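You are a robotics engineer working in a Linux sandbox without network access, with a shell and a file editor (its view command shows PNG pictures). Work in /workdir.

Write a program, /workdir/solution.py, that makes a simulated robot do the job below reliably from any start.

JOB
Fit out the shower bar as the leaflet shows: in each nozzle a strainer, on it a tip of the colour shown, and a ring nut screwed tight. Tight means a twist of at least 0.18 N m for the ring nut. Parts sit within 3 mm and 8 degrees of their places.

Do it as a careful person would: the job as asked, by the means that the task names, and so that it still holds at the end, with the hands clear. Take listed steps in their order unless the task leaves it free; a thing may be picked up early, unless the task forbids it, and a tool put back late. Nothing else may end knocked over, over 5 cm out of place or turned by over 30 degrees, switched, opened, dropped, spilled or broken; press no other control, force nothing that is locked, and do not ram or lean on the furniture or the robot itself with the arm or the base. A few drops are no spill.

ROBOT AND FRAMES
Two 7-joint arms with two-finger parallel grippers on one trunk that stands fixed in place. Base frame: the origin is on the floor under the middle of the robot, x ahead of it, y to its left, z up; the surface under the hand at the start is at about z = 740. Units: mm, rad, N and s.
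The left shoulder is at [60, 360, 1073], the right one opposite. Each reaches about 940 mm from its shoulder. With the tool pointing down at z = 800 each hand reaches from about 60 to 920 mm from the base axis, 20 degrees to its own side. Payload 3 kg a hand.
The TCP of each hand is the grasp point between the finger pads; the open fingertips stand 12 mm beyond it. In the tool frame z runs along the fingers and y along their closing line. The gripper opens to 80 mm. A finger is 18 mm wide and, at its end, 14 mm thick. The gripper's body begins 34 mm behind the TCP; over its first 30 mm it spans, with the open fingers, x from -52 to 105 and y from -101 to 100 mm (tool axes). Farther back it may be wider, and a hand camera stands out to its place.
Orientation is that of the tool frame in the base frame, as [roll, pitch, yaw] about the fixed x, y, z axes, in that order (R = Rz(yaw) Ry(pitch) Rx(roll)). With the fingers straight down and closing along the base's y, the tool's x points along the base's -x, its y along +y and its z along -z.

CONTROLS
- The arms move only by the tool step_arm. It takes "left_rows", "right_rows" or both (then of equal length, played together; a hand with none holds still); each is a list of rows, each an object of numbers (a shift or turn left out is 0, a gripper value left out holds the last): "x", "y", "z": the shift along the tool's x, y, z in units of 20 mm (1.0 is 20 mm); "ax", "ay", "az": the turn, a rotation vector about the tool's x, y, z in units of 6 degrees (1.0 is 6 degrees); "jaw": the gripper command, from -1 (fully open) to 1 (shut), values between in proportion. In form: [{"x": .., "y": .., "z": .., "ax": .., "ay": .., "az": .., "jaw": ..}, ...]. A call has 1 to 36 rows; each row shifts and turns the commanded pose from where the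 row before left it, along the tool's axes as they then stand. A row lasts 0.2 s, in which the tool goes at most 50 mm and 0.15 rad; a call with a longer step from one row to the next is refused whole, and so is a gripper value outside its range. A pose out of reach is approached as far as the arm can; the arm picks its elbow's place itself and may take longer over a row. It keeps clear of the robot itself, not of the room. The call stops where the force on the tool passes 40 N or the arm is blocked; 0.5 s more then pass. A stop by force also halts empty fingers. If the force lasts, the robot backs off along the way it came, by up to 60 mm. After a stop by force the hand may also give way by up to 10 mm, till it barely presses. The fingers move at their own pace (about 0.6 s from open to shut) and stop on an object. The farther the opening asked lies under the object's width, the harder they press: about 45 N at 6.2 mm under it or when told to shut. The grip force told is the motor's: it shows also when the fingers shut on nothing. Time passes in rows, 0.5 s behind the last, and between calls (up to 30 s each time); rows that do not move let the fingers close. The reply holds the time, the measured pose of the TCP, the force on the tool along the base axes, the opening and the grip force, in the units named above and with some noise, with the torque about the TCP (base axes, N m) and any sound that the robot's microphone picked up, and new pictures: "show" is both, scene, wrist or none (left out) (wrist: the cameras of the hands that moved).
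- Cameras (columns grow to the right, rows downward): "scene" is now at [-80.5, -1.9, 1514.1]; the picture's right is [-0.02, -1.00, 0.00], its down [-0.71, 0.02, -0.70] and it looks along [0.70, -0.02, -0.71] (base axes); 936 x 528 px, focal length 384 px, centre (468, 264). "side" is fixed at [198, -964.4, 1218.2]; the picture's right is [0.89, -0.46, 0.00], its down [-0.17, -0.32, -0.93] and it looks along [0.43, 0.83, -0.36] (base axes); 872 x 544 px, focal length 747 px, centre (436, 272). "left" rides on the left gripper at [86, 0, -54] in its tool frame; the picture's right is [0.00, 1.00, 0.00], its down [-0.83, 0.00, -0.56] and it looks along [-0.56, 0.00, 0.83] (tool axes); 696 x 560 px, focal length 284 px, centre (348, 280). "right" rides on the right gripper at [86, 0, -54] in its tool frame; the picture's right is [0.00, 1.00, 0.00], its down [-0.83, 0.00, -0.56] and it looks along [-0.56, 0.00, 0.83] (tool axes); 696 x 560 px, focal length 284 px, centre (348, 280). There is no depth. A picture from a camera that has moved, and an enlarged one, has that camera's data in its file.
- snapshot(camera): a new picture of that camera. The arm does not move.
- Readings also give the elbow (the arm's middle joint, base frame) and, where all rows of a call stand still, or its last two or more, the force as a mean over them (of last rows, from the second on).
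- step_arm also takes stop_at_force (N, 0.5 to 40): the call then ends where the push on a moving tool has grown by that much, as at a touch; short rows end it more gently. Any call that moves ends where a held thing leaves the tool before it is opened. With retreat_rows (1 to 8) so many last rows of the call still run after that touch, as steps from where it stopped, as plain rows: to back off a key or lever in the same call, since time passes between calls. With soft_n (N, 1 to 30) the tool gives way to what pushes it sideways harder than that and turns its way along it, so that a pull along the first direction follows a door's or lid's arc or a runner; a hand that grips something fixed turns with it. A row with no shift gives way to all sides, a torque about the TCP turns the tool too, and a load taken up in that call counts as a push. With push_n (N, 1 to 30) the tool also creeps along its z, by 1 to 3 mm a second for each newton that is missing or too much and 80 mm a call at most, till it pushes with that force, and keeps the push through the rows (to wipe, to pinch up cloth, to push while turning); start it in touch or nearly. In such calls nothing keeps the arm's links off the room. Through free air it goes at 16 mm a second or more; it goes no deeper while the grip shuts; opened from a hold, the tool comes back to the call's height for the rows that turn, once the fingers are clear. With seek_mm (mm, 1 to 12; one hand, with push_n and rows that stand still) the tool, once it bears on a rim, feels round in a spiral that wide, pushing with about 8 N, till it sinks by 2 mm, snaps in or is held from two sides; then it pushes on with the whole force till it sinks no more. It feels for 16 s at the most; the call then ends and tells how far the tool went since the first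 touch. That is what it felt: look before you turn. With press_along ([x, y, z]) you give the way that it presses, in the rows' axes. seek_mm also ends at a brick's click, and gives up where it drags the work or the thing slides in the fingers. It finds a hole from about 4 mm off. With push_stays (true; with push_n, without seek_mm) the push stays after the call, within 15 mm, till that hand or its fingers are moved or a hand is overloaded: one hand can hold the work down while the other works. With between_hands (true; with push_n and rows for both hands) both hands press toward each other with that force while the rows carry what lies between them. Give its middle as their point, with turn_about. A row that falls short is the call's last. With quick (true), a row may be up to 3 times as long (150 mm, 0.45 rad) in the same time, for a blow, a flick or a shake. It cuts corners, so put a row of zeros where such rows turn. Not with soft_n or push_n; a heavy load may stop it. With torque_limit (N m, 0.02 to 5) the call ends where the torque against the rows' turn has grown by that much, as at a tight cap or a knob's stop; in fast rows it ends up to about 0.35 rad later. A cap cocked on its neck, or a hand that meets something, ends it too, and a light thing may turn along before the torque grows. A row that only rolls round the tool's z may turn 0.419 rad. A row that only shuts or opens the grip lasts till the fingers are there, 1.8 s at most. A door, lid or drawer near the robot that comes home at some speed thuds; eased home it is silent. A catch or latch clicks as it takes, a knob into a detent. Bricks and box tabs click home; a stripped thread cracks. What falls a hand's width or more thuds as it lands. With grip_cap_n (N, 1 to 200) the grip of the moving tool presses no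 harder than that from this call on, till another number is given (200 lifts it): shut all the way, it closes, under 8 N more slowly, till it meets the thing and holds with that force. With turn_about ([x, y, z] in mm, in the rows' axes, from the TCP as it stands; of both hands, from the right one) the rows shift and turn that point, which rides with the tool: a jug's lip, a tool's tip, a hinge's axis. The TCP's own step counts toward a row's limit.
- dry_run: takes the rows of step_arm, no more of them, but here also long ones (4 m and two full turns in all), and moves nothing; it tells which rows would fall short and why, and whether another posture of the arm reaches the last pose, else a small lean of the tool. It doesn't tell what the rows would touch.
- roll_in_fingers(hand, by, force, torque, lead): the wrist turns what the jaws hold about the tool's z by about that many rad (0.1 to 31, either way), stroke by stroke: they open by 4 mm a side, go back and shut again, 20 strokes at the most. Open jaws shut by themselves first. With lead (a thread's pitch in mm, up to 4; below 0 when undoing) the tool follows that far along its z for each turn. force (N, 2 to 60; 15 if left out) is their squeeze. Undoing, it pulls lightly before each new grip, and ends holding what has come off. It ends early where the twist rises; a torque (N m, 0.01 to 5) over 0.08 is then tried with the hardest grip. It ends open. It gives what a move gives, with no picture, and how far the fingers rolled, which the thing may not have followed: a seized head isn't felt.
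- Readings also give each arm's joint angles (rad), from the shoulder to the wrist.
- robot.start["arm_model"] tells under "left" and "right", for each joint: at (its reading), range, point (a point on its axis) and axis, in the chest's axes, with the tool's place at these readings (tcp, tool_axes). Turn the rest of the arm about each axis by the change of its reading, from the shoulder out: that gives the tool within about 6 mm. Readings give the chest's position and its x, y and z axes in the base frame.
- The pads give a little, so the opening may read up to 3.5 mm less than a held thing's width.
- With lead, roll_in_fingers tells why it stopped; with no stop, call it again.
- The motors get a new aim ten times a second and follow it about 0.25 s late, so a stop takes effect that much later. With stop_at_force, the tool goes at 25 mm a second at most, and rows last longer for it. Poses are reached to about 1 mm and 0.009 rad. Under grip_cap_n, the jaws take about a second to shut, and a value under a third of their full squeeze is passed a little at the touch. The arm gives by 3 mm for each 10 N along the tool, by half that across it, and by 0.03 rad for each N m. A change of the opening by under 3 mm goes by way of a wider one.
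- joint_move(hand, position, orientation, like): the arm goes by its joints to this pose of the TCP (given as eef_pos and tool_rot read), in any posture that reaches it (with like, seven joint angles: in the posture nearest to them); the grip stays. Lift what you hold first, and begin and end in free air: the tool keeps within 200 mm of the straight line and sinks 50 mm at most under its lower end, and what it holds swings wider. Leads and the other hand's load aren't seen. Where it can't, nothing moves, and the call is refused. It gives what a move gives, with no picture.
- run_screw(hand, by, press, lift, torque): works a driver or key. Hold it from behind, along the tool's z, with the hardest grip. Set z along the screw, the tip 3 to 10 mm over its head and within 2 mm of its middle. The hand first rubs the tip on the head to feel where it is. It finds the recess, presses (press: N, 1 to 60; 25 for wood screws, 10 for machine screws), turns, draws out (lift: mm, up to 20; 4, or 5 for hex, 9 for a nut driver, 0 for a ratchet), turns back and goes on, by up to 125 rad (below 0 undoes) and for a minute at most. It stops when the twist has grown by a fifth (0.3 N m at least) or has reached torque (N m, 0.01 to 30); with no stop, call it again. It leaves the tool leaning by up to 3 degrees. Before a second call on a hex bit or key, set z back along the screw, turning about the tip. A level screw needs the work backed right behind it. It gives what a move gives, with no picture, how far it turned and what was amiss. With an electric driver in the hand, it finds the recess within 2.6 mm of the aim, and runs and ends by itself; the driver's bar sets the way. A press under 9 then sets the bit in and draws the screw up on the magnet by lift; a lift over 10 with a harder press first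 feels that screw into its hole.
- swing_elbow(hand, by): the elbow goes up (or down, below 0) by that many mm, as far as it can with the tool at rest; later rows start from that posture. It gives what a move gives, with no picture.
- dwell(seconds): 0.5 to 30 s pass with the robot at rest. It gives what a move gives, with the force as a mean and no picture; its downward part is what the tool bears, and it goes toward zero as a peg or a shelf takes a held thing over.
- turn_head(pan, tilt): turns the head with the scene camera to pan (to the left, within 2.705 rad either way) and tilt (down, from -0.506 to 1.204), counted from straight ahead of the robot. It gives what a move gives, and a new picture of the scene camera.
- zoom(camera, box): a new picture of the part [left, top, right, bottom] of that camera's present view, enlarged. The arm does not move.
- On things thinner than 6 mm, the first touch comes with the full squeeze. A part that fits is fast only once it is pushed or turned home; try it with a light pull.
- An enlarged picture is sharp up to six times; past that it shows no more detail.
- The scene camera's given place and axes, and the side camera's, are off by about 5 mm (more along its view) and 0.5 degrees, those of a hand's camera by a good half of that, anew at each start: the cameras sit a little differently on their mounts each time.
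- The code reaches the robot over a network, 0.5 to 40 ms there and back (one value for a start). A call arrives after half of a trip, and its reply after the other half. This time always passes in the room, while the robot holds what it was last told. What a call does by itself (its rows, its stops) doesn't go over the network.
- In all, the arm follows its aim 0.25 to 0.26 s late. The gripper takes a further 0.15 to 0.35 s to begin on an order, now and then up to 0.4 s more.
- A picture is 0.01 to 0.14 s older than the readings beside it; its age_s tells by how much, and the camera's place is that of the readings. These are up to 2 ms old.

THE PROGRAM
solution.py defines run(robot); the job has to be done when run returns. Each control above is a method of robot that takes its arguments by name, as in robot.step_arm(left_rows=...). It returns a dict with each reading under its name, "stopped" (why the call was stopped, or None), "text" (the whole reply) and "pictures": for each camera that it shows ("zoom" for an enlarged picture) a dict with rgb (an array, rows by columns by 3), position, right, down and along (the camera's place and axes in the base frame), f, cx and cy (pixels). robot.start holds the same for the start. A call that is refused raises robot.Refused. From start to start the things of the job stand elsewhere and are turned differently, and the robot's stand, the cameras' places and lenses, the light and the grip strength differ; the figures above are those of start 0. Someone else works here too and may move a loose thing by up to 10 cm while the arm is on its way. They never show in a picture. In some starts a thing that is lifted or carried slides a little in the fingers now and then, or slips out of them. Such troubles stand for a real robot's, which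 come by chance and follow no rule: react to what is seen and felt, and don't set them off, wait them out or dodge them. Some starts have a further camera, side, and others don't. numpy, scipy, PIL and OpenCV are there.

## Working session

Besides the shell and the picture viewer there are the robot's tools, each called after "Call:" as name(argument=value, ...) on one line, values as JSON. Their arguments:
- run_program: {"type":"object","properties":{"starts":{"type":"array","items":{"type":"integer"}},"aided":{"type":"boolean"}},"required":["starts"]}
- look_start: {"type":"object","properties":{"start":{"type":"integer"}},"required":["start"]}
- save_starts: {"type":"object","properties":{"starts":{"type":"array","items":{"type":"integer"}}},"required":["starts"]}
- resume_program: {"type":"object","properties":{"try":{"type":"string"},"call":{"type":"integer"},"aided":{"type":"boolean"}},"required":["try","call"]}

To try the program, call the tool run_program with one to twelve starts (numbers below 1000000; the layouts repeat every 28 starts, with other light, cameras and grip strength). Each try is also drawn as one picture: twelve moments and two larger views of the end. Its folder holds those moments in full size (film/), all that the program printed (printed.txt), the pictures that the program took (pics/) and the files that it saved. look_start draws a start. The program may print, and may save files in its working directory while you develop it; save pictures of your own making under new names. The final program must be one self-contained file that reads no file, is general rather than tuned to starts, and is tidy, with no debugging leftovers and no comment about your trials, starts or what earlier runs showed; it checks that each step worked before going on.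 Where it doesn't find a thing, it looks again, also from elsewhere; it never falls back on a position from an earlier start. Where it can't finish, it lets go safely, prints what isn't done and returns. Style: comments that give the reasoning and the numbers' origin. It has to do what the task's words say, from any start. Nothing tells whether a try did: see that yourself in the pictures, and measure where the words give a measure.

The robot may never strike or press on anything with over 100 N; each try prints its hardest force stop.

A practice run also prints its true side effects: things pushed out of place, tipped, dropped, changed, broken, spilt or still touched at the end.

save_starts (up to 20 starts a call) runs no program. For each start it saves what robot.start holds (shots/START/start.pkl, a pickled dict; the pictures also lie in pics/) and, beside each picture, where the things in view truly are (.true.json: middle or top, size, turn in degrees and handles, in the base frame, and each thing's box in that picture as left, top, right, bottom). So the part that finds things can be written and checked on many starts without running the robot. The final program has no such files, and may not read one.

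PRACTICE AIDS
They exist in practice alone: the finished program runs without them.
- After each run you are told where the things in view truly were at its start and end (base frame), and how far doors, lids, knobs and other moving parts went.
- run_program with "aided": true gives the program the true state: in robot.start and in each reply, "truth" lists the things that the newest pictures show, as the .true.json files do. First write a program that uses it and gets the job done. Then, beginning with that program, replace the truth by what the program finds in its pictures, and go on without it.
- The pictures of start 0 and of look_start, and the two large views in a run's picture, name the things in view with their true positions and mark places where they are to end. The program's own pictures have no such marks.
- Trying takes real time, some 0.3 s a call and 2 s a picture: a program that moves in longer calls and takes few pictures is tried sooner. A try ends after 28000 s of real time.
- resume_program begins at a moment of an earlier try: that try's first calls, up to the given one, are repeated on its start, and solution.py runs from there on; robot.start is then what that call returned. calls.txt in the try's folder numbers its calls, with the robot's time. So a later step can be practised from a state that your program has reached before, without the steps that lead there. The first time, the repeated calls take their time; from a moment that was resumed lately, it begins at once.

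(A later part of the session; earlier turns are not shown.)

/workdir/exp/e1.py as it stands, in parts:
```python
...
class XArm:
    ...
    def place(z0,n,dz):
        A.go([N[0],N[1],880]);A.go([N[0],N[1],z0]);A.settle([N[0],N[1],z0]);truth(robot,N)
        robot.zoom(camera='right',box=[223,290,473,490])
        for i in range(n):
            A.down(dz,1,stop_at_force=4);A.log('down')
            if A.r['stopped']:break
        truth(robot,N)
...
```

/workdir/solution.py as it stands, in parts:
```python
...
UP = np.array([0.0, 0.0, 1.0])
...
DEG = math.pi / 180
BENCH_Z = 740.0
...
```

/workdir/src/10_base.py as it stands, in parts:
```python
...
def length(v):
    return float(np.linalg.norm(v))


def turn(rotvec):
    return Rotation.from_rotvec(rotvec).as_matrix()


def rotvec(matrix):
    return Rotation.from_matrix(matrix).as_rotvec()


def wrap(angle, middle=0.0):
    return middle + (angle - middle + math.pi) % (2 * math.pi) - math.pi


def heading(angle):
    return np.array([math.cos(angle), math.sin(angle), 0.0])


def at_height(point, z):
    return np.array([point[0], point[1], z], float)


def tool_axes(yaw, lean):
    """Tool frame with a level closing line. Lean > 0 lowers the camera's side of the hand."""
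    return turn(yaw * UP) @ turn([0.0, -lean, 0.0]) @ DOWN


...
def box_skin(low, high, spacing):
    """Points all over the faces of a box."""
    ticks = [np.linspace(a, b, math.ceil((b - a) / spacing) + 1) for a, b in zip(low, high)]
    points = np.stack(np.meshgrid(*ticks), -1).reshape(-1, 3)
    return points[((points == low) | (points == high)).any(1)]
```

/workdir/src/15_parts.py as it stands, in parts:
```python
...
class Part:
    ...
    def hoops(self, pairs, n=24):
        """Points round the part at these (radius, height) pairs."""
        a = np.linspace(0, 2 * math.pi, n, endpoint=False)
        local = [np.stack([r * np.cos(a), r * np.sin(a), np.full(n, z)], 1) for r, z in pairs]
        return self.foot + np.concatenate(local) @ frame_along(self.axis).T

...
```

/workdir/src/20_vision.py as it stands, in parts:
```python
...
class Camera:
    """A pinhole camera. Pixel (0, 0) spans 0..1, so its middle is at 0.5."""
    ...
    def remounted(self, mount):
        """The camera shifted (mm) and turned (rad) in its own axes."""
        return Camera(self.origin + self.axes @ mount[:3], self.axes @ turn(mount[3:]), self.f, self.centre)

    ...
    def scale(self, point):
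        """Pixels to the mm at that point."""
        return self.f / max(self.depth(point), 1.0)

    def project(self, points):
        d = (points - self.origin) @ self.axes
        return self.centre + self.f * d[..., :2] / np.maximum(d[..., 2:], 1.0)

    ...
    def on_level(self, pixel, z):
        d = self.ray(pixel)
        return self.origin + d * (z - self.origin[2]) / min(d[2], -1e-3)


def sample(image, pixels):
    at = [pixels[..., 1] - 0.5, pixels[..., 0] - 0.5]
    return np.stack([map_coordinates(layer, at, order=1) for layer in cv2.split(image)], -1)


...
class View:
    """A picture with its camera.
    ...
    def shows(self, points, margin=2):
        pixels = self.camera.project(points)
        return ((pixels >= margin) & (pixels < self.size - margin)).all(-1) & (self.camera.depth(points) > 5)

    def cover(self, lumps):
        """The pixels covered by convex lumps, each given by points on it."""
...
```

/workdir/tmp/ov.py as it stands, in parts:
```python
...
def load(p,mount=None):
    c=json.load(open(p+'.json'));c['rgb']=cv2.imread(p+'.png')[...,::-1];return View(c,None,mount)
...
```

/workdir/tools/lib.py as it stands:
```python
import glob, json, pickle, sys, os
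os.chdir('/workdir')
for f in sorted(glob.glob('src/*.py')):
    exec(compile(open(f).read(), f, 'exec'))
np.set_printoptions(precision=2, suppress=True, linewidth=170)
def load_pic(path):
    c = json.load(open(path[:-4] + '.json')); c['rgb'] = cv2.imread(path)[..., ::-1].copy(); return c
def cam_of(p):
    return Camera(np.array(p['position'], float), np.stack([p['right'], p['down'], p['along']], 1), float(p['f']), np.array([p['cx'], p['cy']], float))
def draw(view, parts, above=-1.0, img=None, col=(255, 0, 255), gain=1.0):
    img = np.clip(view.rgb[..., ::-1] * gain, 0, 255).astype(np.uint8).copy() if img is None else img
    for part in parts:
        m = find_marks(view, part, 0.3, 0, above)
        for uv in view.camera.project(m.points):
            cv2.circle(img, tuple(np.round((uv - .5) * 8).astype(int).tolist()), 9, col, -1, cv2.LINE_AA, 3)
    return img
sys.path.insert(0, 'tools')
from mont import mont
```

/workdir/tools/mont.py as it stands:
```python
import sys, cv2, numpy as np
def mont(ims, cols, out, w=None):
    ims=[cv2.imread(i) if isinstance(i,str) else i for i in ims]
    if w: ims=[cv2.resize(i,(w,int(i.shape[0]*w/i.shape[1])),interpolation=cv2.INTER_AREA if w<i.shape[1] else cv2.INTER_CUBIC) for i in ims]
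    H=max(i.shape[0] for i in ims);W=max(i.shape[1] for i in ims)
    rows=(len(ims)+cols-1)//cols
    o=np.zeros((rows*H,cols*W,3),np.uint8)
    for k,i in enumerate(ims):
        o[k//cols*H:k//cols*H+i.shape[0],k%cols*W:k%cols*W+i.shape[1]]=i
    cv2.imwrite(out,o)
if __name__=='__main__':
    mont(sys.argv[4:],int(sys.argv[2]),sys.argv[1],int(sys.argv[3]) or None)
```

View /workdir/tmp/a.jpg

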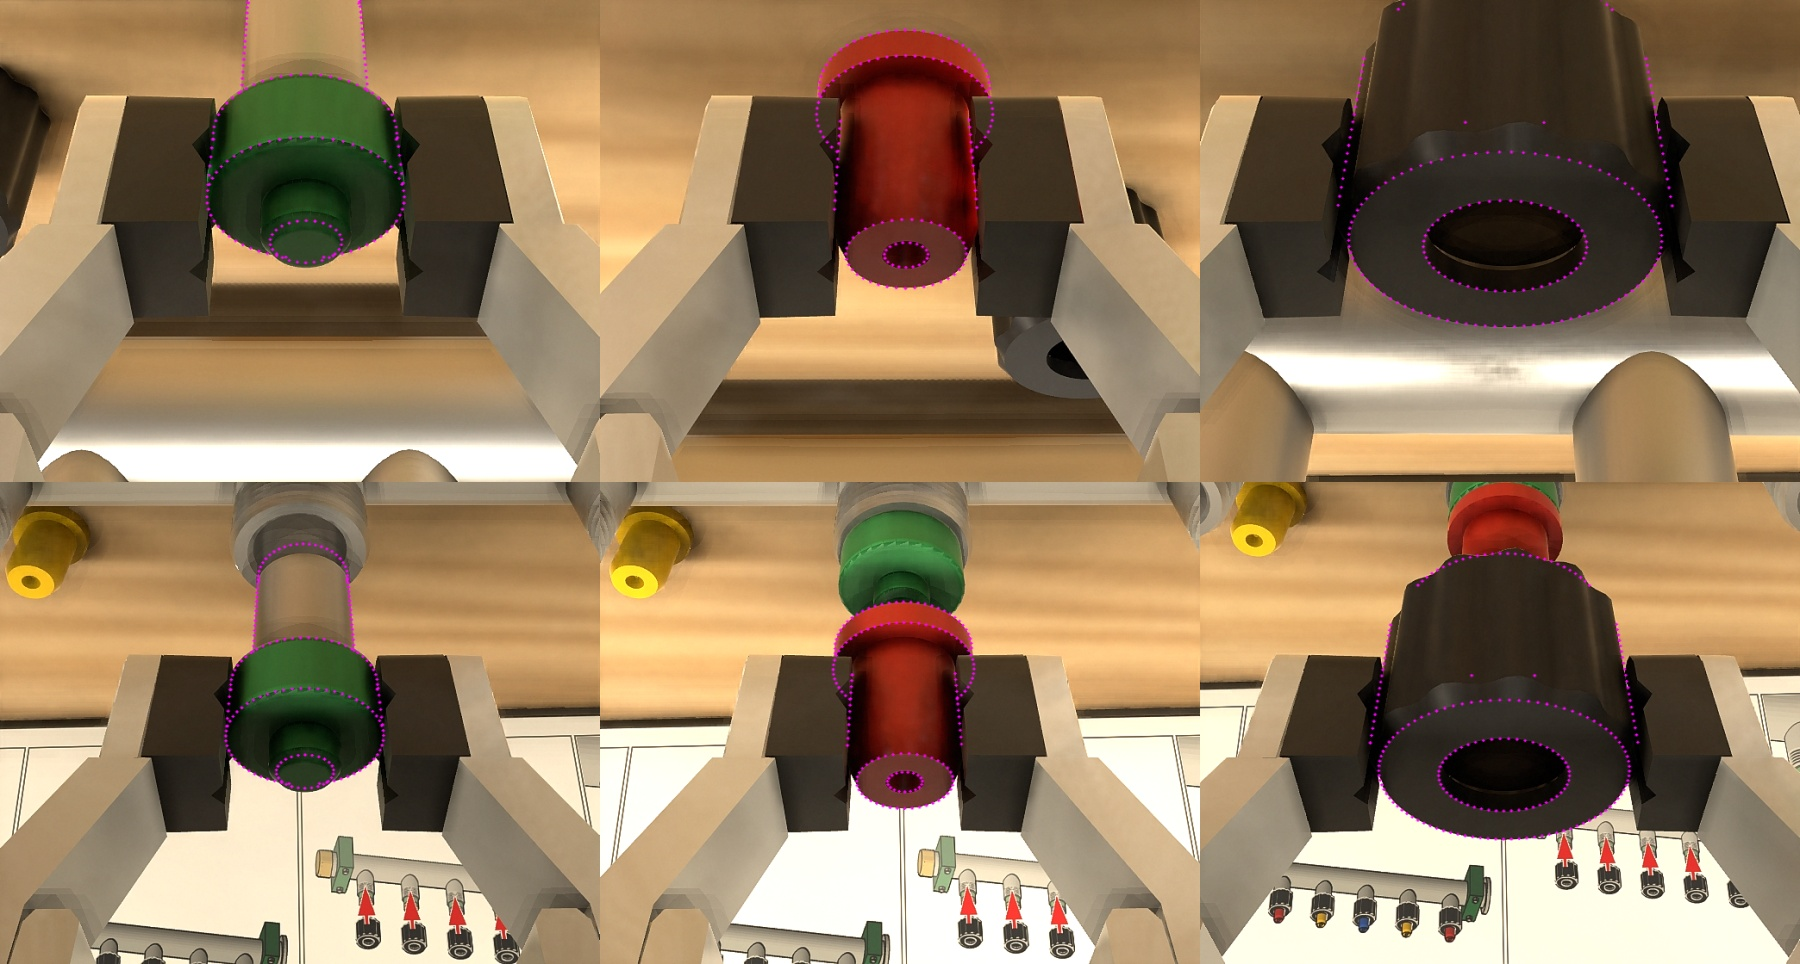

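```bash
cd /workdir && cat > src/30_arm.py <<'EOF'


# ---------------------------------------------------------------------------------------------
# The arms
# ---------------------------------------------------------------------------------------------

CAMERA_PLACE = np.array([86.0, 0.0, -54.0])
# The hand as boxes in the tool frame, from the robot's description and from pictures of it.
HAND_BOXES = [((-22, -101, -50), (22, 101, -34)), ((-31, -101, -105), (31, 101, -50)),     # body
              ((-52, -25, -90), (-28, 25, -42)),                                           # plug
              ((74, -13, -86), (111, 13, -43)), ((30, -5, -97), (81, 5, -66)),             # camera
              ((-50, -50, -250), (50, 50, -105))]                                          # wrist
HAND_SKIN = np.concatenate([box_skin(low, high, 9 if high[2] > -100 else 25) for low, high in HAND_BOXES])


def finger_boxes(opening):
    boxes = [((-9.5, 0, -14), (9.5, 14, 12)), ((-10.5, 0, -36), (10.5, 27, -14))]
    return [(np.add(low, [0, opening / 2, 0]) * [1, side, 1], np.add(high, [0, opening / 2, 0]) * [1, side, 1])
            for low, high in boxes for side in (-1, 1)]


def hand_skin(opening):
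    fingers = [box_skin(np.minimum(a, b), np.maximum(a, b), 5) for a, b in finger_boxes(opening)]
    return np.concatenate([HAND_SKIN] + fingers)


@dataclass
class Pose:
    tcp: np.ndarray
    yaw: float = 0.0
    lean: float = 0.0

    @property
    def axes(self):
        return tool_axes(self.yaw, self.lean)

    def shifted(self, shift):
        return Pose(self.tcp + shift, self.yaw, self.lean)

    def towards(self, other, share):
        return Pose(self.tcp + share * (other.tcp - self.tcp), self.yaw + share * (other.yaw - self.yaw),
                    self.lean + share * (other.lean - self.lean))


class Arm:
    """One arm with its gripper and its camera."""

    def __init__(self, robot, side):
        self.robot, self.side = robot, side
        self.sign = 1 if side == 'left' else -1
        self.shoulder = np.array([60.0, 360.0 * self.sign, 1073.0])
        self.mount = np.zeros(6)         # how the camera really sits, see Job.calibrate
        self.offset = np.zeros(3)        # from this arm's figures to the frame both arms share
        self.wood = np.zeros(3)
        picture = robot.start['pictures'][side]
        told = self.told_camera(picture)
        # The pose readings and the camera's told place differ by a steady mm or two.
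        self.bias = np.zeros(3)
        self.note(robot.start)
        self.bias = told.origin - self.tcp - self.axes @ CAMERA_PLACE
        self.lens = Camera(CAMERA_PLACE, self.axes.T @ told.axes, told.f, told.centre)
        self.size = np.array(picture['rgb'].shape[1::-1])
        self.forget_aim()

    # --- readings ---

    def note(self, reply):
        self.reply = reply
        self.axes = Rotation.from_euler('xyz', reply[self.side + '_tool_rot']).as_matrix()
        self.opening = reply[self.side + '_gripper_width']
        self.force = np.array(reply[self.side + '_wrist_force'])
        self.moment = np.array(reply[self.side + '_moment'])

    @property
    def tcp(self):
        return self.reply[self.side + '_eef_pos'] + self.bias + self.offset

    @property
    def pose(self):
        yaw = wrap(math.atan2(-self.axes[0, 1], self.axes[1, 1]), self.middle_yaw(self.tcp))
        return Pose(self.tcp, yaw, math.atan2(self.axes[:, 2] @ heading(yaw), -self.axes[2, 2]))

    def forget_aim(self):
        """Rows count from the commanded pose. After a stop that is the measured one."""
        self.aim_tcp, self.aim_axes = self.tcp - self.offset, self.axes

    # --- reach ---

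    def azimuth(self, point):
        return math.atan2(point[1] - self.shoulder[1], point[0] - self.shoulder[0])

    def middle_yaw(self, point):
        """The last joint turns 164 degrees each way from here, by the arm model's ranges."""
        return self.azimuth(point) - self.sign * 45 * DEG

    def reaches(self, pose):
        """By the arm model the wrist's centre lies 207 mm back along the tool and 88 mm to the
        side, and at most 719 mm from the shoulder. Some of that and of the turn is kept spare."""
        along = pose.axes[:, 2]
        span = pose.tcp - 207 * along - self.shoulder
        wrist = math.hypot(span @ along, length(np.cross(span, along)) - 88)
        return 300 < wrist < 708 and abs(pose.yaw - self.middle_yaw(pose.tcp)) < 146 * DEG

    # --- moving ---

    def rows(self, frames):
        """Rows that take the commanded pose through these (tcp, axes)."""
        rows, tcp, axes = [], self.aim_tcp + self.offset, self.aim_axes
        for next_tcp, next_axes in frames:
            step = np.append(axes.T @ (next_tcp - tcp) / 20, rotvec(axes.T @ next_axes) / (6 * DEG))
            rows.append(dict(zip(('x', 'y', 'z', 'ax', 'ay', 'az'), np.round(step, 5).tolist())))
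            tcp, axes = next_tcp, next_axes
        return rows

    def play(self, frames, opening=None, **options):
        """Run through the frames, a row each. Returns why the robot stopped, or None."""
        for first in range(0, len(frames), 36):
            batch = frames[first:first + 36]
            rows = self.rows(batch)
            if opening is not None:
                rows[0]['jaw'] = 1 - opening / 40
            self.note(self.robot.step_arm(**{self.side + '_rows': rows}, **options))
            self.aim_tcp, self.aim_axes = batch[-1][0] - self.offset, batch[-1][1]
            if self.reply['stopped']:
                self.forget_aim()
                return self.reply['stopped']
        return None

    def follow(self, poses, pace=40.0, **options):
        """Straight legs through the poses, at `pace` mm and 0.13 rad a row at most."""
        frames, last = [], self.pose
        for pose in poses:
            swing = math.hypot(pose.yaw - last.yaw, pose.lean - last.lean)
            count = max(1, math.ceil(max(length(pose.tcp - last.tcp) / pace, swing / 0.13)))
            steps = [last.towards(pose, (k + 1) / count) for k in range(count)]
            frames += [(step.tcp, step.axes) for step in steps]
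            last = pose
        return self.play(frames, **options)

    def slide(self, shift, pace, **options):
        """A straight move from the commanded pose, which keeps what settle has made up for."""
        count = max(1, math.ceil(length(shift) / pace))
        start = self.aim_tcp + self.offset
        return self.play([(start + shift * (k + 1) / count, self.aim_axes) for k in range(count)], **options)

    def settle(self, pose):
        """The arm comes to rest in steps of about 1 mm and 0.009 rad: go to the nearest."""
        for _ in range(5):
            shift, spin = pose.tcp - self.tcp, rotvec(pose.axes @ self.axes.T)
            shift = np.where(abs(shift) > [0.55, 0.55, 1.2], np.round(shift), 0)
            spin = np.where(abs(spin) > 0.0065, spin, 0)
            if not (shift.any() or spin.any()) or length(shift) > 20 or length(spin) > 0.1:
                return
            if self.play([(self.aim_tcp + self.offset + shift, turn(spin) @ self.aim_axes)]):
                return

    def grip(self, opening, squeeze=200):
        self.slide(np.zeros(3), 1, opening=opening, grip_cap_n=squeeze)

    # --- looking ---

    def told_camera(self, picture):
        axes = np.stack([picture['right'], picture['down'], picture['along']], 1)
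        return Camera(picture['position'] + self.offset, axes, float(picture['f']),
                      np.array([picture['cx'], picture['cy']], float))

    def camera_at(self, tcp, axes):
        lens = self.lens
        return Camera(tcp + axes @ lens.origin, axes @ lens.axes, lens.f, lens.centre).remounted(self.mount)

    def view(self, picture, opening):
        told = self.told_camera(picture)
        view = View(picture['rgb'], told.remounted(self.mount), self.wood)
        axes = told.axes @ self.lens.axes.T
        boxes = finger_boxes(opening) + [((-22, -101, -44), (22, 101, -36))]
        skins = [box_skin(np.minimum(a, b) - 1.5, np.maximum(a, b) + 1.5, 300) for a, b in boxes]
        view.hidden = view.cover([told.origin + (skin - CAMERA_PLACE) @ axes.T for skin in skins])
        return view

    def snapshot(self):
        return self.robot.snapshot(camera=self.side)['pictures'][self.side]

    def zoom(self, point, radius):
        """An enlarged picture of all within `radius` of the point, six times at most."""
        camera = self.camera_at(self.tcp, self.axes)
        share = np.clip(2 * radius * camera.scale(point) / self.size[1], 1 / 6, 1)
        half = self.size * share / 2
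        middle = np.clip(camera.project(point), half, self.size - half)
        box = np.round(np.append(middle - half, middle + half)).astype(int).tolist()
        return self.robot.zoom(camera=self.side, box=box)['pictures']['zoom']

    def look(self, point=None, radius=None):
        return self.view(self.snapshot() if point is None else self.zoom(point, radius), self.opening)
EOF
cat > src/40_bench.py <<'EOF'


# ---------------------------------------------------------------------------------------------
# What stands on the bench
# ---------------------------------------------------------------------------------------------

NOZZLE_Z = BENCH_Z + 68.3
NOZZLE_PITCH = 70.0
# Height of a part's foot over the nozzle's rim once it is in its place. The nut first rests on
# the thread, and two turns of 2 mm bring it down to its stop.
SEAT = {STRAINER: -22.5, TIP: 8.7, NUT: -5.2}
NUT_TIGHT = -9.3


@dataclass
class Block:
    """Something in the way: an upright box on the bench, grown sideways by `rounding`."""
    centre: np.ndarray
    angle: float
    half: tuple
    top: float
    rounding: float = 0.0

    def clearance(self, points):
        local = (points - self.centre) @ turn(self.angle * UP)
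        aside = np.linalg.norm(np.maximum(abs(local[:, :2]) - self.half, 0), axis=1) - self.rounding
        above = points[:, 2] - self.top
        outside = np.hypot(np.maximum(aside, 0), np.maximum(above, 0))
        return float(np.where((aside > 0) | (above > 0), outside, np.maximum(aside, above)).min())

    def hull(self, margin):
        ring = np.array([heading(a) for a in np.arange(12) * 30 * DEG])
        rim = (np.sign(ring.round(3)) * [*self.half, 0] + ring * (self.rounding + margin)) @ turn(self.angle * UP).T
        return np.concatenate([rim + at_height(self.centre, z) for z in (BENCH_Z, self.top + margin)])


def block_of(part):
    top = part.hoops(part.shape.section)[:, 2].max()
    half = part.shape.height / 2 * math.sin(part.tilt)
    return Block(part.middle, math.atan2(part.axis[1], part.axis[0]), (half, 0), top, part.shape.radius + 1)


@dataclass
class Fixture:
    """Where a big thing stands. Its own x runs away from the robot, its y along its length."""
    centre: np.ndarray
    angle: float

    def point(self, x, y, z=BENCH_Z):
        return at_height(self.centre + turn(self.angle * UP) @ [x, y, 0], z)

    def block(self, x, y, half, height, rounding=0.0):
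        return Block(self.point(x, y), self.angle, half, BENCH_Z + height, rounding)


def find_fixture(views, colour, levels, inside, outside, x_range, max_angle):
    """Lay a pattern of boxes (x0, x1, y0, y1) on a plan of the bench: those `inside` should have
    the colour at all the levels, those `outside` not. Returns the best place and its score, 1
    for a full match."""
    cell, half = 2.0, np.array([130, 270])
    x, y = np.meshgrid(np.arange(x_range[0] - half[0], x_range[1] + half[0], cell),
                       np.arange(-850, 850, cell), indexing='ij')
    coloured, seen = np.zeros(x.shape), np.zeros(x.shape)
    for view in views:
        mask, match, visible = view.mask(colour), True, True
        for z in levels:
            points = np.stack([x, y, np.full_like(x, z)], -1)
            column, row = np.moveaxis(np.clip(view.camera.project(points), 0, view.size - 1).astype(int), -1, 0)
            visible = visible & view.shows(points) & ~view.hidden[row, column]
            match = match & mask[row, column]
        coloured += match & visible
        seen += visible
    plan = ((2 * coloured - seen) / np.maximum(seen, 1)).astype(np.float32)

    u, v = np.meshgrid(*(np.arange(-h, h + 1, cell) for h in half), indexing='ij')
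    best = (None, -1.0)
    for angle in np.arange(-max_angle, max_angle + 0.1, 1.5) * DEG:
        a, b = u * math.cos(angle) + v * math.sin(angle), v * math.cos(angle) - u * math.sin(angle)
        yes, no = (sum((a >= x0) & (a < x1) & (b >= y0) & (b < y1) for x0, x1, y0, y1 in boxes)
                   for boxes in (inside, outside))
        pattern = (yes / yes.sum() - no / no.sum()) / 2
        scores = cv2.matchTemplate(plan, pattern.astype(np.float32), cv2.TM_CCORR)
        at = np.unravel_index(scores.argmax(), scores.shape)
        if scores[at] > best[1]:
            best = Fixture(np.array([x[at] + half[0], y[at] + half[1], BENCH_Z]), angle), float(scores[at])
    return best


class Bench:
    """The fixtures, the loose parts as last seen, and what sits on each nozzle."""

    def __init__(self):
        self.bar = self.leaflet = self.holder = None
        self.loose = []
        self.stacks = [[] for _ in range(5)]

    def nozzle(self, index):
        """Middle of the rim. The nozzles are counted from the robot's right."""
        return self.bar.point(0, (index - 2) * NOZZLE_PITCH, NOZZLE_Z)

    def find_bar(self, views):
        """By its two green clamps, 64 x 22 mm, 48 high and 352 apart."""
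        bar, score = find_fixture(
            views, 'green', (BENCH_Z + 25, BENCH_Z + 46), [(-32, 32, y - 11, y + 11) for y in (-176, 176)],
            [(x - 8, x + 8, y - 11, y + 11) for x in (-40, 40) for y in (-176, 176)]
            + [(-32, 32, y + side - 5, y + side + 5) for y in (-176, 176) for side in (-16, 16)], (500, 950), 15)
        self.bar = bar if score > 0.4 else None
        return score

    def find_leaflet_and_holder(self, views):
        """The leaflet by its pale lower edge, 418 mm long, behind the bar; then the white holder."""
        self.leaflet = self.holder = None
        x = self.bar.centre[0]
        for view in views:
            self.hide(view)
        leaflet, score = find_fixture(
            views, 'pale', (BENCH_Z + 2,), [(2, 22, -209, 209)],
            [(-22, -2, -209, 209), (2, 14, -260, -215), (2, 14, 215, 260)], (x + 50, x + 300), 24)
        self.leaflet = leaflet if score > 0.4 else None
        for view in views:
            self.hide(view)
        holder, score2 = find_fixture(
            views, 'pale', (BENCH_Z + 5, BENCH_Z + 14), [(-20, 20, -115, 115)],
            [(-32, -22, -115, 115), (22, 32, -115, 115), (-20, 20, -140, -117), (-20, 20, 117, 140)], (400, 950), 30)
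        self.holder = holder if score2 > 0.5 else None
        return score, score2

    def fixed_blocks(self):
        bar = self.bar
        blocks = [bar.block(0, 0, (16.8, 200), 34), bar.block(0, 0, (13, 200), 42),            # pipe
                  bar.block(0, -209, (19, 9), 44), bar.block(0, 203, (25, 3), 50)]             # its ends
        blocks += [bar.block(0, y, (32, 11), 52) for y in (-176, 176)]                         # clamps
        blocks += [Block(self.nozzle(i), 0, (0, 0), NOZZLE_Z, 13) for i in range(5)]
        if self.leaflet:             # it leans back by 29 degrees and is 263 mm high: a staircase
            blocks += [self.leaflet.block(70 + 7 * k, 0, (76 - 7 * k, 214), 25 * (k + 1)) for k in range(11)]
        if self.holder:
            blocks.append(self.holder.block(0, 0, (21, 117), 15))
        return blocks

    def blocks(self, but=()):
        """All that a hand has to keep clear of. The wall runs 700 mm left of the bar's middle."""
        parts = [part for part in self.loose + sum(self.stacks, []) if part not in but]
        wall = self.bar.block(0, 790, (900, 100), 1000)
        return self.fixed_blocks() + [wall] + [block_of(part) for part in parts]

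    def hide(self, view):
        """Mask out the fixtures and the fitted parts, which have the loose parts' colours."""
        blocks = self.fixed_blocks() + [block_of(part) for part in sum(self.stacks, [])]
        view.hidden = view.hidden | view.cover([block.hull(2.0) for block in blocks])

    def has_room(self, point):
        """On this bench's top, which reaches from 490 mm before the bar to 330 behind it."""
        x, y, _ = (point - self.bar.centre) @ turn(self.bar.angle * UP)
        return -490 < x < 320 and abs(y) < 635

    def sightings(self, view):
        """Patches of a part's colour and about its size, as upright parts with the share in view."""
        found = []
        for colour, shape in SHAPE.items():
            mask = (view.mask(colour) & ~view.hidden).astype(np.uint8)
            if colour == 'black':
                mask = cv2.morphologyEx(mask, cv2.MORPH_OPEN, np.ones((3, 3), np.uint8))
            count, labels, stats, middles = cv2.connectedComponentsWithStats(mask)
            height = np.mean([z for _, z in shape.lumps[0]]) if shape is STRAINER else shape.height * 0.45
            for label in np.flatnonzero(stats[1:, cv2.CC_STAT_AREA] > 25) + 1:
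                spot = view.camera.on_level(middles[label] + 0.5, BENCH_Z + height)
                part = Part(colour, at_height(spot, BENCH_Z), UP)
                if not self.has_room(spot):
                    continue
                outline = view.outline(part)
                patch = labels == label
                size = patch.sum() / max(outline.sum(), 1)
                overlap = (patch & outline).sum() / patch.sum()
                if 0.3 < size < 2.2 and overlap > 0.45:
                    found.append((part, size, overlap))
        return found
EOF
cat > tmp/t2.py <<'EOF'
exec(open('/workdir/tools/lib.py').read())
import time
class R: pass
def bench_wood(view):
    x, y = np.meshgrid(np.arange(450, 800, 10.0), np.arange(-450, 400, 10.0))
    points = np.stack([x, y, np.full_like(x, BENCH_Z)], -1).reshape(-1, 3)
    return np.median(sample(view.tint, view.camera.project(points[view.shows(points)])), 0)
ims=[]
for s in range(14):
    r=R();r.start=pickle.load(open(f'shots/{s}/start.pkl','rb'))
    arms=[Arm(r,h) for h in('left','right')]
    for a in arms: a.wood=bench_wood(a.view(r.start['pictures'][a.side],80))
    views=[a.view(r.start['pictures'][a.side],80) for a in arms]
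    b=Bench();t=time.time();sc=b.find_bar(views);sc2=b.find_leaflet_and_holder(views)
    T={}
    for c in('scene','left','right'):
        for t_ in json.load(open(f'shots/{s}/pics/000_{c}.true.json'))['things']:T[(t_['name'],*t_['centre'])]=t_
    T=list(T.values())
    def f(x):return None if x is None else (x.centre[:2].round().tolist(),round(x.angle/DEG))
    print(s,'bar',f(b.bar),round(sc,2),'leaf',f(b.leaflet),'hold',f(b.holder),np.round(sc2,2),[(t_['centre'][:2],t_['yaw']) for t_ in T if t_['name'] in('leaflet','strainer holder')],round(time.time()-t,1))
    hit=set();errs=[]
    for v in views:
        b.hide(v)
        for p,size,ov in b.sightings(v):
            d=[length((p.foot-t_['centre'])*LEVEL) for t_ in T];k=int(np.argmin(d))
            if d[k]>15 or {STRAINER:'nozzle strainer',TIP:'nozzle tip',NUT:'ring nut'}[p.shape]!=T[k]['name']: print('   false',p.colour,p.foot,round(size,2),round(ov,2),round(d[k]))
            else: hit.add(k);errs.append((d[k],size,ov))
        if s in(1,7,12):
            im=v.rgb[...,::-1].copy();im[v.hidden]=im[v.hidden]//2+np.uint8([90,0,90]);im[v.mask('black')&~v.hidden]=(255,255,0);ims.append(im)
    e=np.array(errs);print('   hit',len(hit),'err',e[:,0].max().round(1),'size',e[:,1].min().round(2),e[:,1].max().round(2),'ov',e[:,2].min().round(2),'missed',[(t_['name'][-4:],t_['centre'][:2]) for k,t_ in enumerate(T) if k not in hit and t_['name'] not in('leaflet','strainer holder')])
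mont(ims,3,'tmp/a.jpg',600)
EOF
python3 tmp/t2.py
```

```text
0 bar ([756.0, -70.0], 0) 0.43 leaf ([914.0, -146.0], 2) hold ([660.0, 164.0], -2) [0.73 0.73] [([660.0, 165.0], -90.0)] 0.9
   false red [ 657.61 -239.98  740.  ] 0.64 0.98 16
   false blue [ 552.14 -169.53  740.  ] 0.43 1.0 16
   hit 14 err 8.4 size 0.72 0.87 ov 0.98 missed [(' tip', [822.0, -215.0])]
1 bar ([762.0, -120.0], -2) 0.41 leaf ([876.0, 4.0], -4) hold ([666.0, 116.0], 0) [0.9  0.71] [([660.0, 115.0], -90.0)] 1.0
   hit 15 err 8.6 size 0.58 0.89 ov 0.96 missed []
2 bar ([762.0, -72.0], 0) 0.45 leaf ([834.0, -88.0], 3) hold ([660.0, 164.0], 0) [0.7  0.76] [([660.0, 165.0], -90.0)] 0.9
   false red [539.83 164.92 740.  ] 0.54 0.98 15
   hit 14 err 12.1 size 0.41 0.9 ov 0.96 missed [(' tip', [747.0, -147.0])]Traceback (most recent call last):
  File "/workdir/tmp/t2.py", line 14, in <module>
    b=Bench();t=time.time();sc=b.find_bar(views);sc2=b.find_leaflet_and_holder(views)
                                                     ~~~~~~~~~~~~~~~~~~~~~~~~~^^^^^^^
  File "src/40_bench.py", line 113, in find_leaflet_and_holder
    x = self.bar.centre[0]
        ^^^^^^^^^^^^^^^
AttributeError: 'NoneType' object has no attribute 'centre'
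```

View /workdir/tmp/a.jpg

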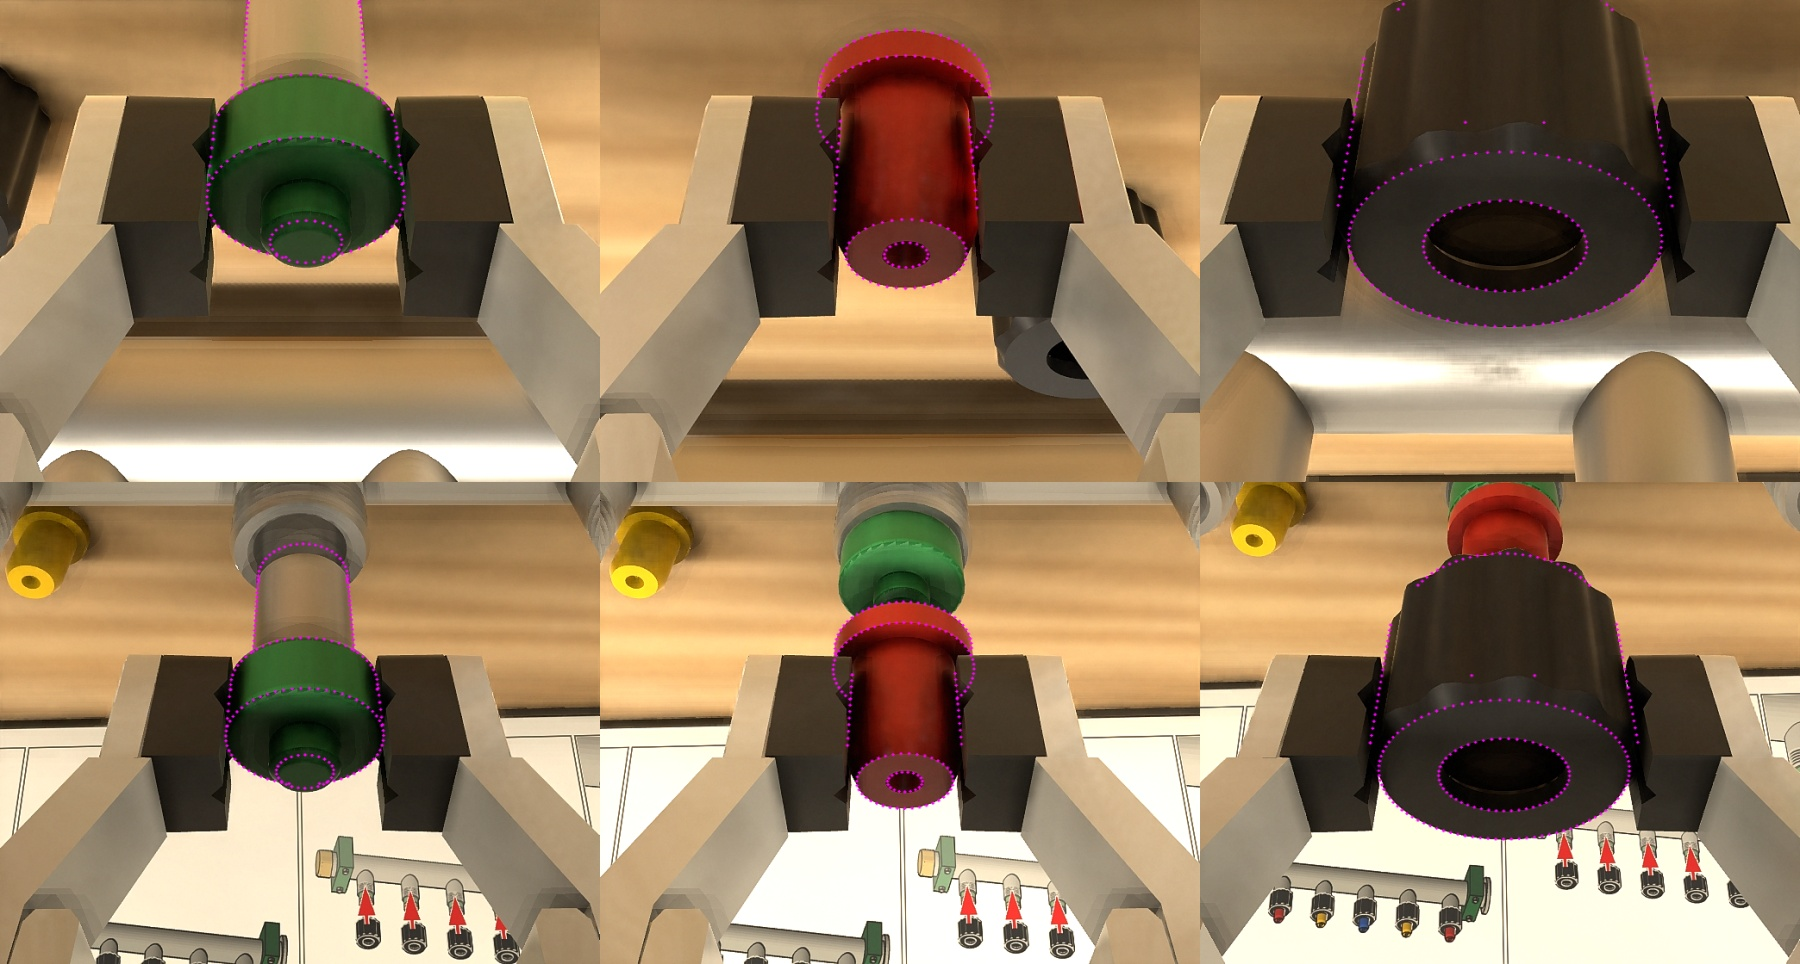

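```bash
cd /workdir && sed -i 's/self.bar = bar if score > 0.4 else None/self.bar = bar if score > 0.2 else None/' src/40_bench.py && sed -i 's/if s in(1,7,12):/if s in(0,2,3):/; s/im\[v.mask(.black.)&~v.hidden\]=(255,255,0)/im[v.mask("green")]=(0,255,0);im[v.mask("black")\&~v.hidden]=(255,255,0)/' tmp/t2.py && python3 tmp/t2.py
```

```text
0 bar ([756.0, -70.0], 0) 0.43 leaf ([914.0, -146.0], 2) hold ([660.0, 164.0], -2) [0.73 0.73] [([660.0, 165.0], -90.0)] 0.8
   false red [ 657.61 -239.98  740.  ] 0.64 0.98 16
   false blue [ 552.14 -169.53  740.  ] 0.43 1.0 16
   hit 14 err 8.4 size 0.72 0.87 ov 0.98 missed [(' tip', [822.0, -215.0])]
1 bar ([762.0, -120.0], -2) 0.41 leaf ([876.0, 4.0], -4) hold ([666.0, 116.0], 0) [0.9  0.71] [([660.0, 115.0], -90.0)] 0.9
   hit 15 err 8.6 size 0.58 0.89 ov 0.96 missed []
2 bar ([762.0, -72.0], 0) 0.45 leaf ([834.0, -88.0], 3) hold ([660.0, 164.0], 0) [0.7  0.76] [([660.0, 165.0], -90.0)] 0.7
   false red [539.83 164.92 740.  ] 0.54 0.98 15
   hit 14 err 12.1 size 0.41 0.9 ov 0.96 missed [(' tip', [747.0, -147.0])]
3 bar ([760.0, 130.0], 0) 0.37 leaf ([872.0, 222.0], 14) hold ([660.0, 366.0], 2) [0.89 0.72] [([660.0, 365.0], -90.0)] 0.9
   false green [532.1  216.87 740.  ] 0.32 1.0 15
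   hit 14 err 7.9 size 0.51 0.88 ov 0.96 missed [('iner', [738.0, 246.0])]
4 bar ([762.0, -72.0], 0) 0.39 leaf ([880.0, 14.0], -6) hold ([662.0, 166.0], 0) [0.94 0.86] [([660.0, 165.0], -90.0)] 0.9
   hit 14 err 10.2 size 0.3 0.92 ov 0.96 missed [(' nut', [546.0, -248.0])]
5 bar ([760.0, -120.0], 0) 0.38 leaf ([900.0, -158.0], -3) hold ([666.0, 114.0], 0) [0.91 0.8 ] [([660.0, 115.0], -90.0)] 0.8
   false red [ 809.62 -408.52  740.  ] 0.66 1.0 16
   false blue [ 751.65 -473.37  740.  ] 0.56 1.0 19
   hit 14 err 10.6 size 0.35 0.86 ov 0.98 missed [('iner', [723.0, -28.0])]
6 bar ([738.0, -22.0], 2) 0.39 leaf ([894.0, 78.0], 2) hold ([662.0, 212.0], 0) [0.88 0.81] [([660.0, 215.0], -90.0)] 0.9
   false green [804.59 152.23 740.  ] 0.78 0.95 56
   hit 13 err 7.9 size 0.31 0.93 ov 0.92 missed [('iner', [712.0, 163.0]), ('iner', [707.0, -96.0])]
7 bar ([758.0, -70.0], 0) 0.38 leaf ([902.0, -46.0], -2) hold ([666.0, 112.0], -6) [0.95 0.79] [([665.0, 117.0], -96.0)] 0.8
   hit 14 err 12.1 size 0.33 0.85 ov 0.98 missed [('iner', [740.0, 14.0])]
8 bar ([754.0, 32.0], 2) 0.5 leaf ([892.0, -40.0], 3) hold ([662.0, 262.0], 0) [0.97 0.81] [([660.0, 265.0], -90.0)] 0.7
   false green [816.3  196.94 740.  ] 0.33 0.96 62
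   false black [825.92 -74.66 740.  ] 0.36 1.0 24
   hit 13 err 8.0 size 0.38 0.91 ov 0.97 missed [('iner', [726.0, 55.0]), (' nut', [472.0, -169.0])]
9 bar ([762.0, -124.0], 0) 0.47 leaf ([892.0, -116.0], 2) hold ([662.0, 114.0], 0) [0.98 0.83] [([660.0, 115.0], -90.0)] 0.9
   false black [ 822.24 -208.06  740.  ] 0.32 1.0 21
   hit 14 err 12.5 size 0.33 0.96 ov 0.94 missed [(' tip', [742.0, 10.0])]
10 bar ([758.0, 28.0], 0) 0.45 leaf ([924.0, 18.0], -2) hold ([664.0, 266.0], -2) [0.82 0.73] [([660.0, 265.0], -90.0)] 0.9
   hit 14 err 11.2 size 0.33 0.96 ov 0.94 missed [(' nut', [532.0, -166.0])]
11 bar ([760.0, -16.0], 0) 0.45 leaf ([904.0, -10.0], 2) hold ([662.0, 220.0], -2) [0.94 0.74] [([660.0, 215.0], -90.0)] 0.7
   hit 13 err 12.0 size 0.3 0.84 ov 0.98 missed [('iner', [742.0, 71.0]), (' nut', [558.0, -390.0])]
12 bar ([814.0, -66.0], 0) 0.36 leaf ([970.0, 54.0], 0) hold ([710.0, 170.0], 2) [0.96 0.79] [([710.0, 165.0], -90.0)] 0.9
   false black [ 707.53 -281.74  740.  ] 0.38 1.0 21
   hit 14 err 11.4 size 0.42 0.87 ov 0.98 missed [('iner', [785.0, 45.0])]
13 bar ([754.0, -170.0], 0) 0.38 leaf ([898.0, -174.0], 2) hold ([658.0, 64.0], 0) [0.95 0.8 ] [([660.0, 65.0], -90.0)] 0.8
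   false black [ 816.33 -486.29  740.  ] 0.9 0.72 29
   false green [719.13 179.8  740.  ] 0.69 1.0 15
   false green [843.65  73.73 740.  ] 0.6 1.0 16
   false red [ 829.77 -165.31  740.  ] 0.42 1.0 22
   hit 12 err 11.7 size 0.44 0.86 ov 0.97 missed [(' tip', [851.0, -159.0]), (' tip', [806.0, -197.0]), (' tip', [741.0, -128.0])]
```

View /workdir/tmp/a.jpg

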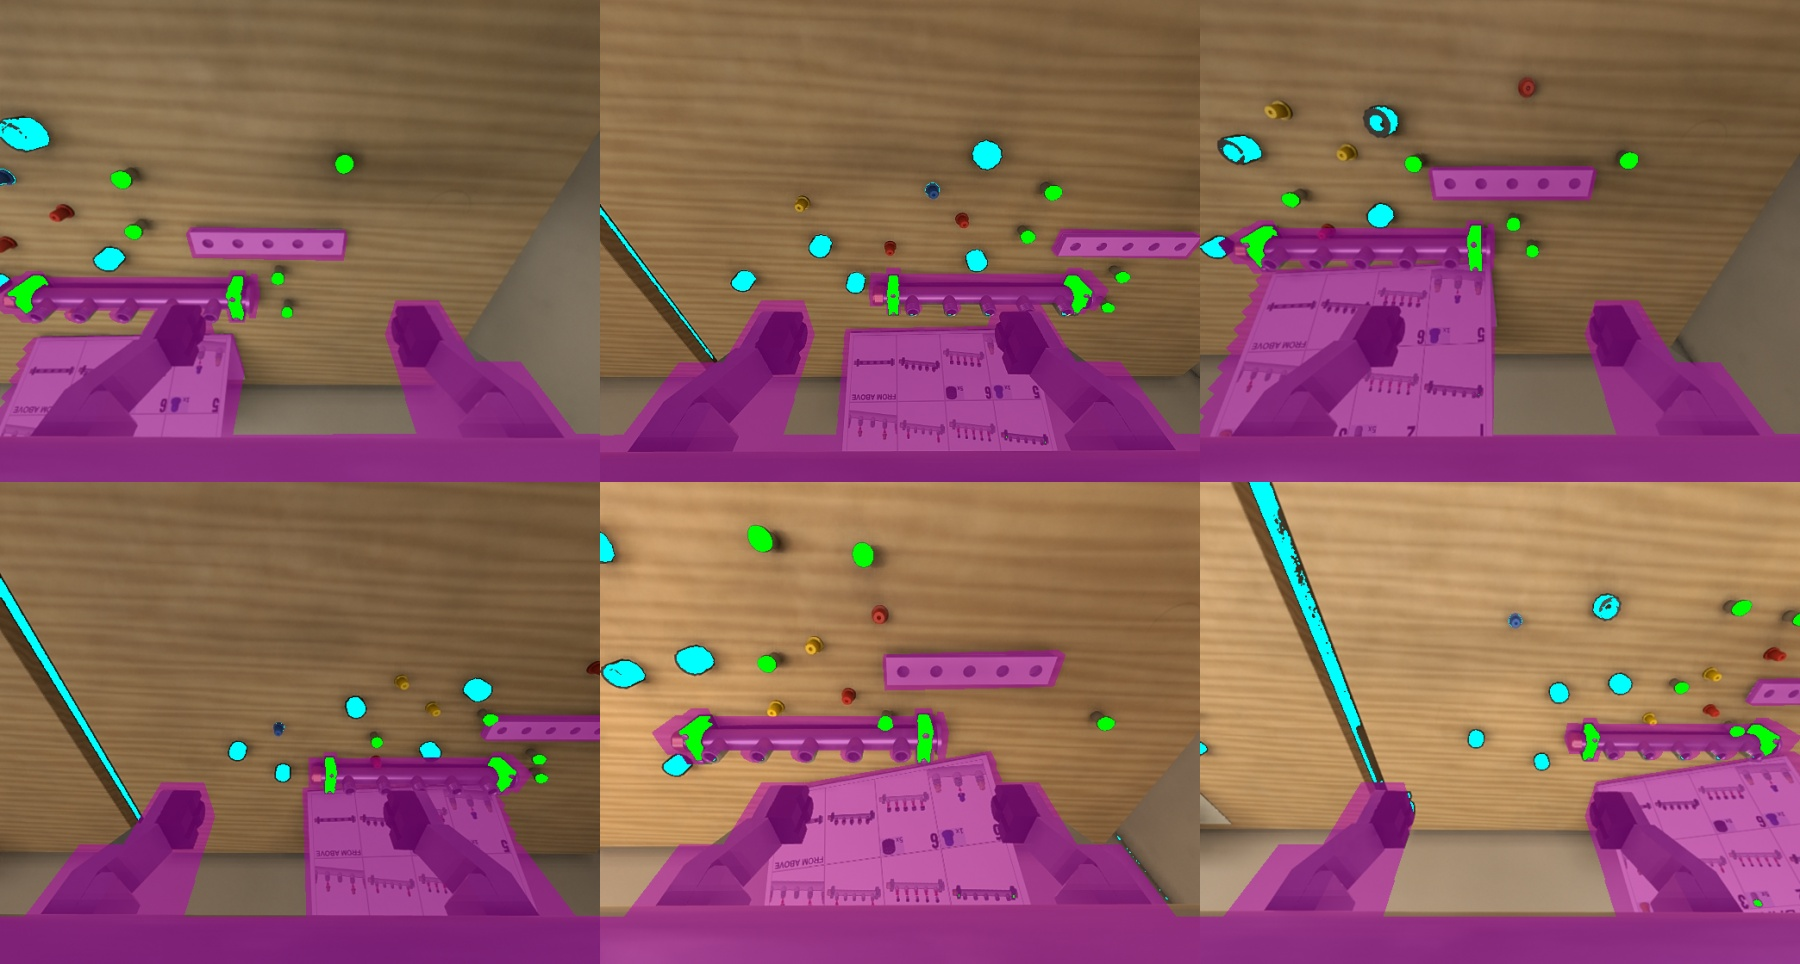

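```bash
cd /workdir && python3 - <<'EOF'
import re
p='src/40_bench.py';s=open(p).read()
s=s.replace("(BENCH_Z + 25, BENCH_Z + 46)","(BENCH_Z + 7, BENCH_Z + 44)")
old=s[s.index("@dataclass\nclass Block:"):s.index("def block_of")]
new='''@dataclass
class Block:
    """Something in the way: a box on the bench, grown sideways by `rounding`. Its top may slope
    up along its own x."""
    centre: np.ndarray
    angle: float
    half: tuple
    top: float
    rounding: float = 0.0
    slope: float = 0.0

    def roof(self, x):
        return self.top + self.slope * np.clip(x + self.half[0], 0, 2 * self.half[0])

    def clearance(self, points):
        local = (points - self.centre) @ turn(self.angle * UP)
        aside = np.linalg.norm(np.maximum(abs(local[:, :2]) - self.half, 0), axis=1) - self.rounding
        above = (points[:, 2] - self.roof(local[:, 0])) / math.hypot(1, self.slope)
        if self.slope:
            return float(np.maximum(aside + np.minimum(above, 0) * (aside <= 0), above).min())
        outside = np.hypot(np.maximum(aside, 0), np.maximum(above, 0))
        return float(np.where((aside > 0) | (above > 0), outside, np.maximum(aside, above)).min())

    def hull(self, margin):
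        ring = np.array([heading(a) for a in (np.arange(12) + 0.5) * 30 * DEG])
        rim = np.sign(ring) * [*self.half, 0] + ring * (self.rounding + margin)
        lid = rim + np.outer(self.roof(rim[:, 0]) + margin - BENCH_Z, UP)
        return at_height(self.centre, BENCH_Z) + np.concatenate([rim, lid]) @ turn(self.angle * UP).T


'''
s=s.replace(old,new)
s=s.replace('''        if self.leaflet:             # it leans back by 29 degrees and is 263 mm high: a staircase
            blocks += [self.leaflet.block(70 + 7 * k, 0, (76 - 7 * k, 214), 25 * (k + 1)) for k in range(11)]
''','''        if self.leaflet:                                   # 263 mm high, leaning back by 29 degrees
            blocks.append(self.leaflet.block(70, 0, (75, 216), 0, slope=1 / math.tan(29 * DEG)))
''')
s=s.replace('''    def block(self, x, y, half, height, rounding=0.0):
        return Block(self.point(x, y), self.angle, half, BENCH_Z + height, rounding)''','''    def block(self, x, y, half, height, slope=0.0):
        return Block(self.point(x, y), self.angle, half, BENCH_Z + height, slope=slope)''')
open(p,'w').write(s)
EOF
python3 tmp/t2.py | grep bar | cut -c1-100; grep -rn "dry" runs/*/printed.txt | head -3 | cut -c1-600
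```

```text
0 bar ([760.0, -70.0], 0) 0.42 leaf ([914.0, -146.0], 2) hold ([660.0, 164.0], -2) [0.73 0.73] [([66
1 bar ([768.0, -120.0], 0) 0.42 leaf ([876.0, 2.0], -4) hold ([666.0, 116.0], 0) [0.9  0.71] [([660.
2 bar ([766.0, -72.0], 0) 0.45 leaf ([834.0, -86.0], 3) hold ([660.0, 164.0], 0) [0.65 0.76] [([660.
3 bar ([766.0, 130.0], 0) 0.34 leaf ([872.0, 222.0], 14) hold ([660.0, 366.0], 2) [0.88 0.72] [([660
4 bar ([766.0, -74.0], 2) 0.33 leaf ([880.0, 14.0], -6) hold ([662.0, 166.0], 0) [0.94 0.86] [([660.
5 bar ([764.0, -120.0], 0) 0.43 leaf ([902.0, -152.0], -3) hold ([666.0, 114.0], 0) [0.91 0.8 ] [([6
6 bar ([754.0, -22.0], 3) 0.41 leaf ([894.0, 78.0], 2) hold ([662.0, 212.0], 0) [0.88 0.81] [([660.0
7 bar ([768.0, -74.0], 0) 0.25 leaf ([902.0, -46.0], -2) hold ([666.0, 112.0], -6) [0.95 0.79] [([66
8 bar ([768.0, 30.0], 0) 0.43 leaf ([892.0, -40.0], 3) hold ([662.0, 262.0], 0) [0.97 0.81] [([660.0
9 bar ([768.0, -124.0], 0) 0.46 leaf ([892.0, -116.0], 2) hold ([662.0, 114.0], 0) [0.98 0.83] [([66
10 bar ([766.0, 28.0], 0) 0.43 leaf ([924.0, 18.0], -2) hold ([664.0, 266.0], -2) [0.82 0.73] [([660
11 bar ([768.0, -16.0], 0) 0.44 leaf ([904.0, -10.0], 2) hold ([662.0, 220.0], -2) [0.94 0.74] [([66
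12 bar ([818.0, -68.0], 0) 0.37 leaf ([970.0, 54.0], 0) hold ([710.0, 170.0], 2) [0.96 0.79] [([710.
13 bar ([760.0, -168.0], 0) 0.4 leaf ([898.0, -174.0], 2) hold ([658.0, 64.0], 0) [0.95 0.8 ] [([660
```

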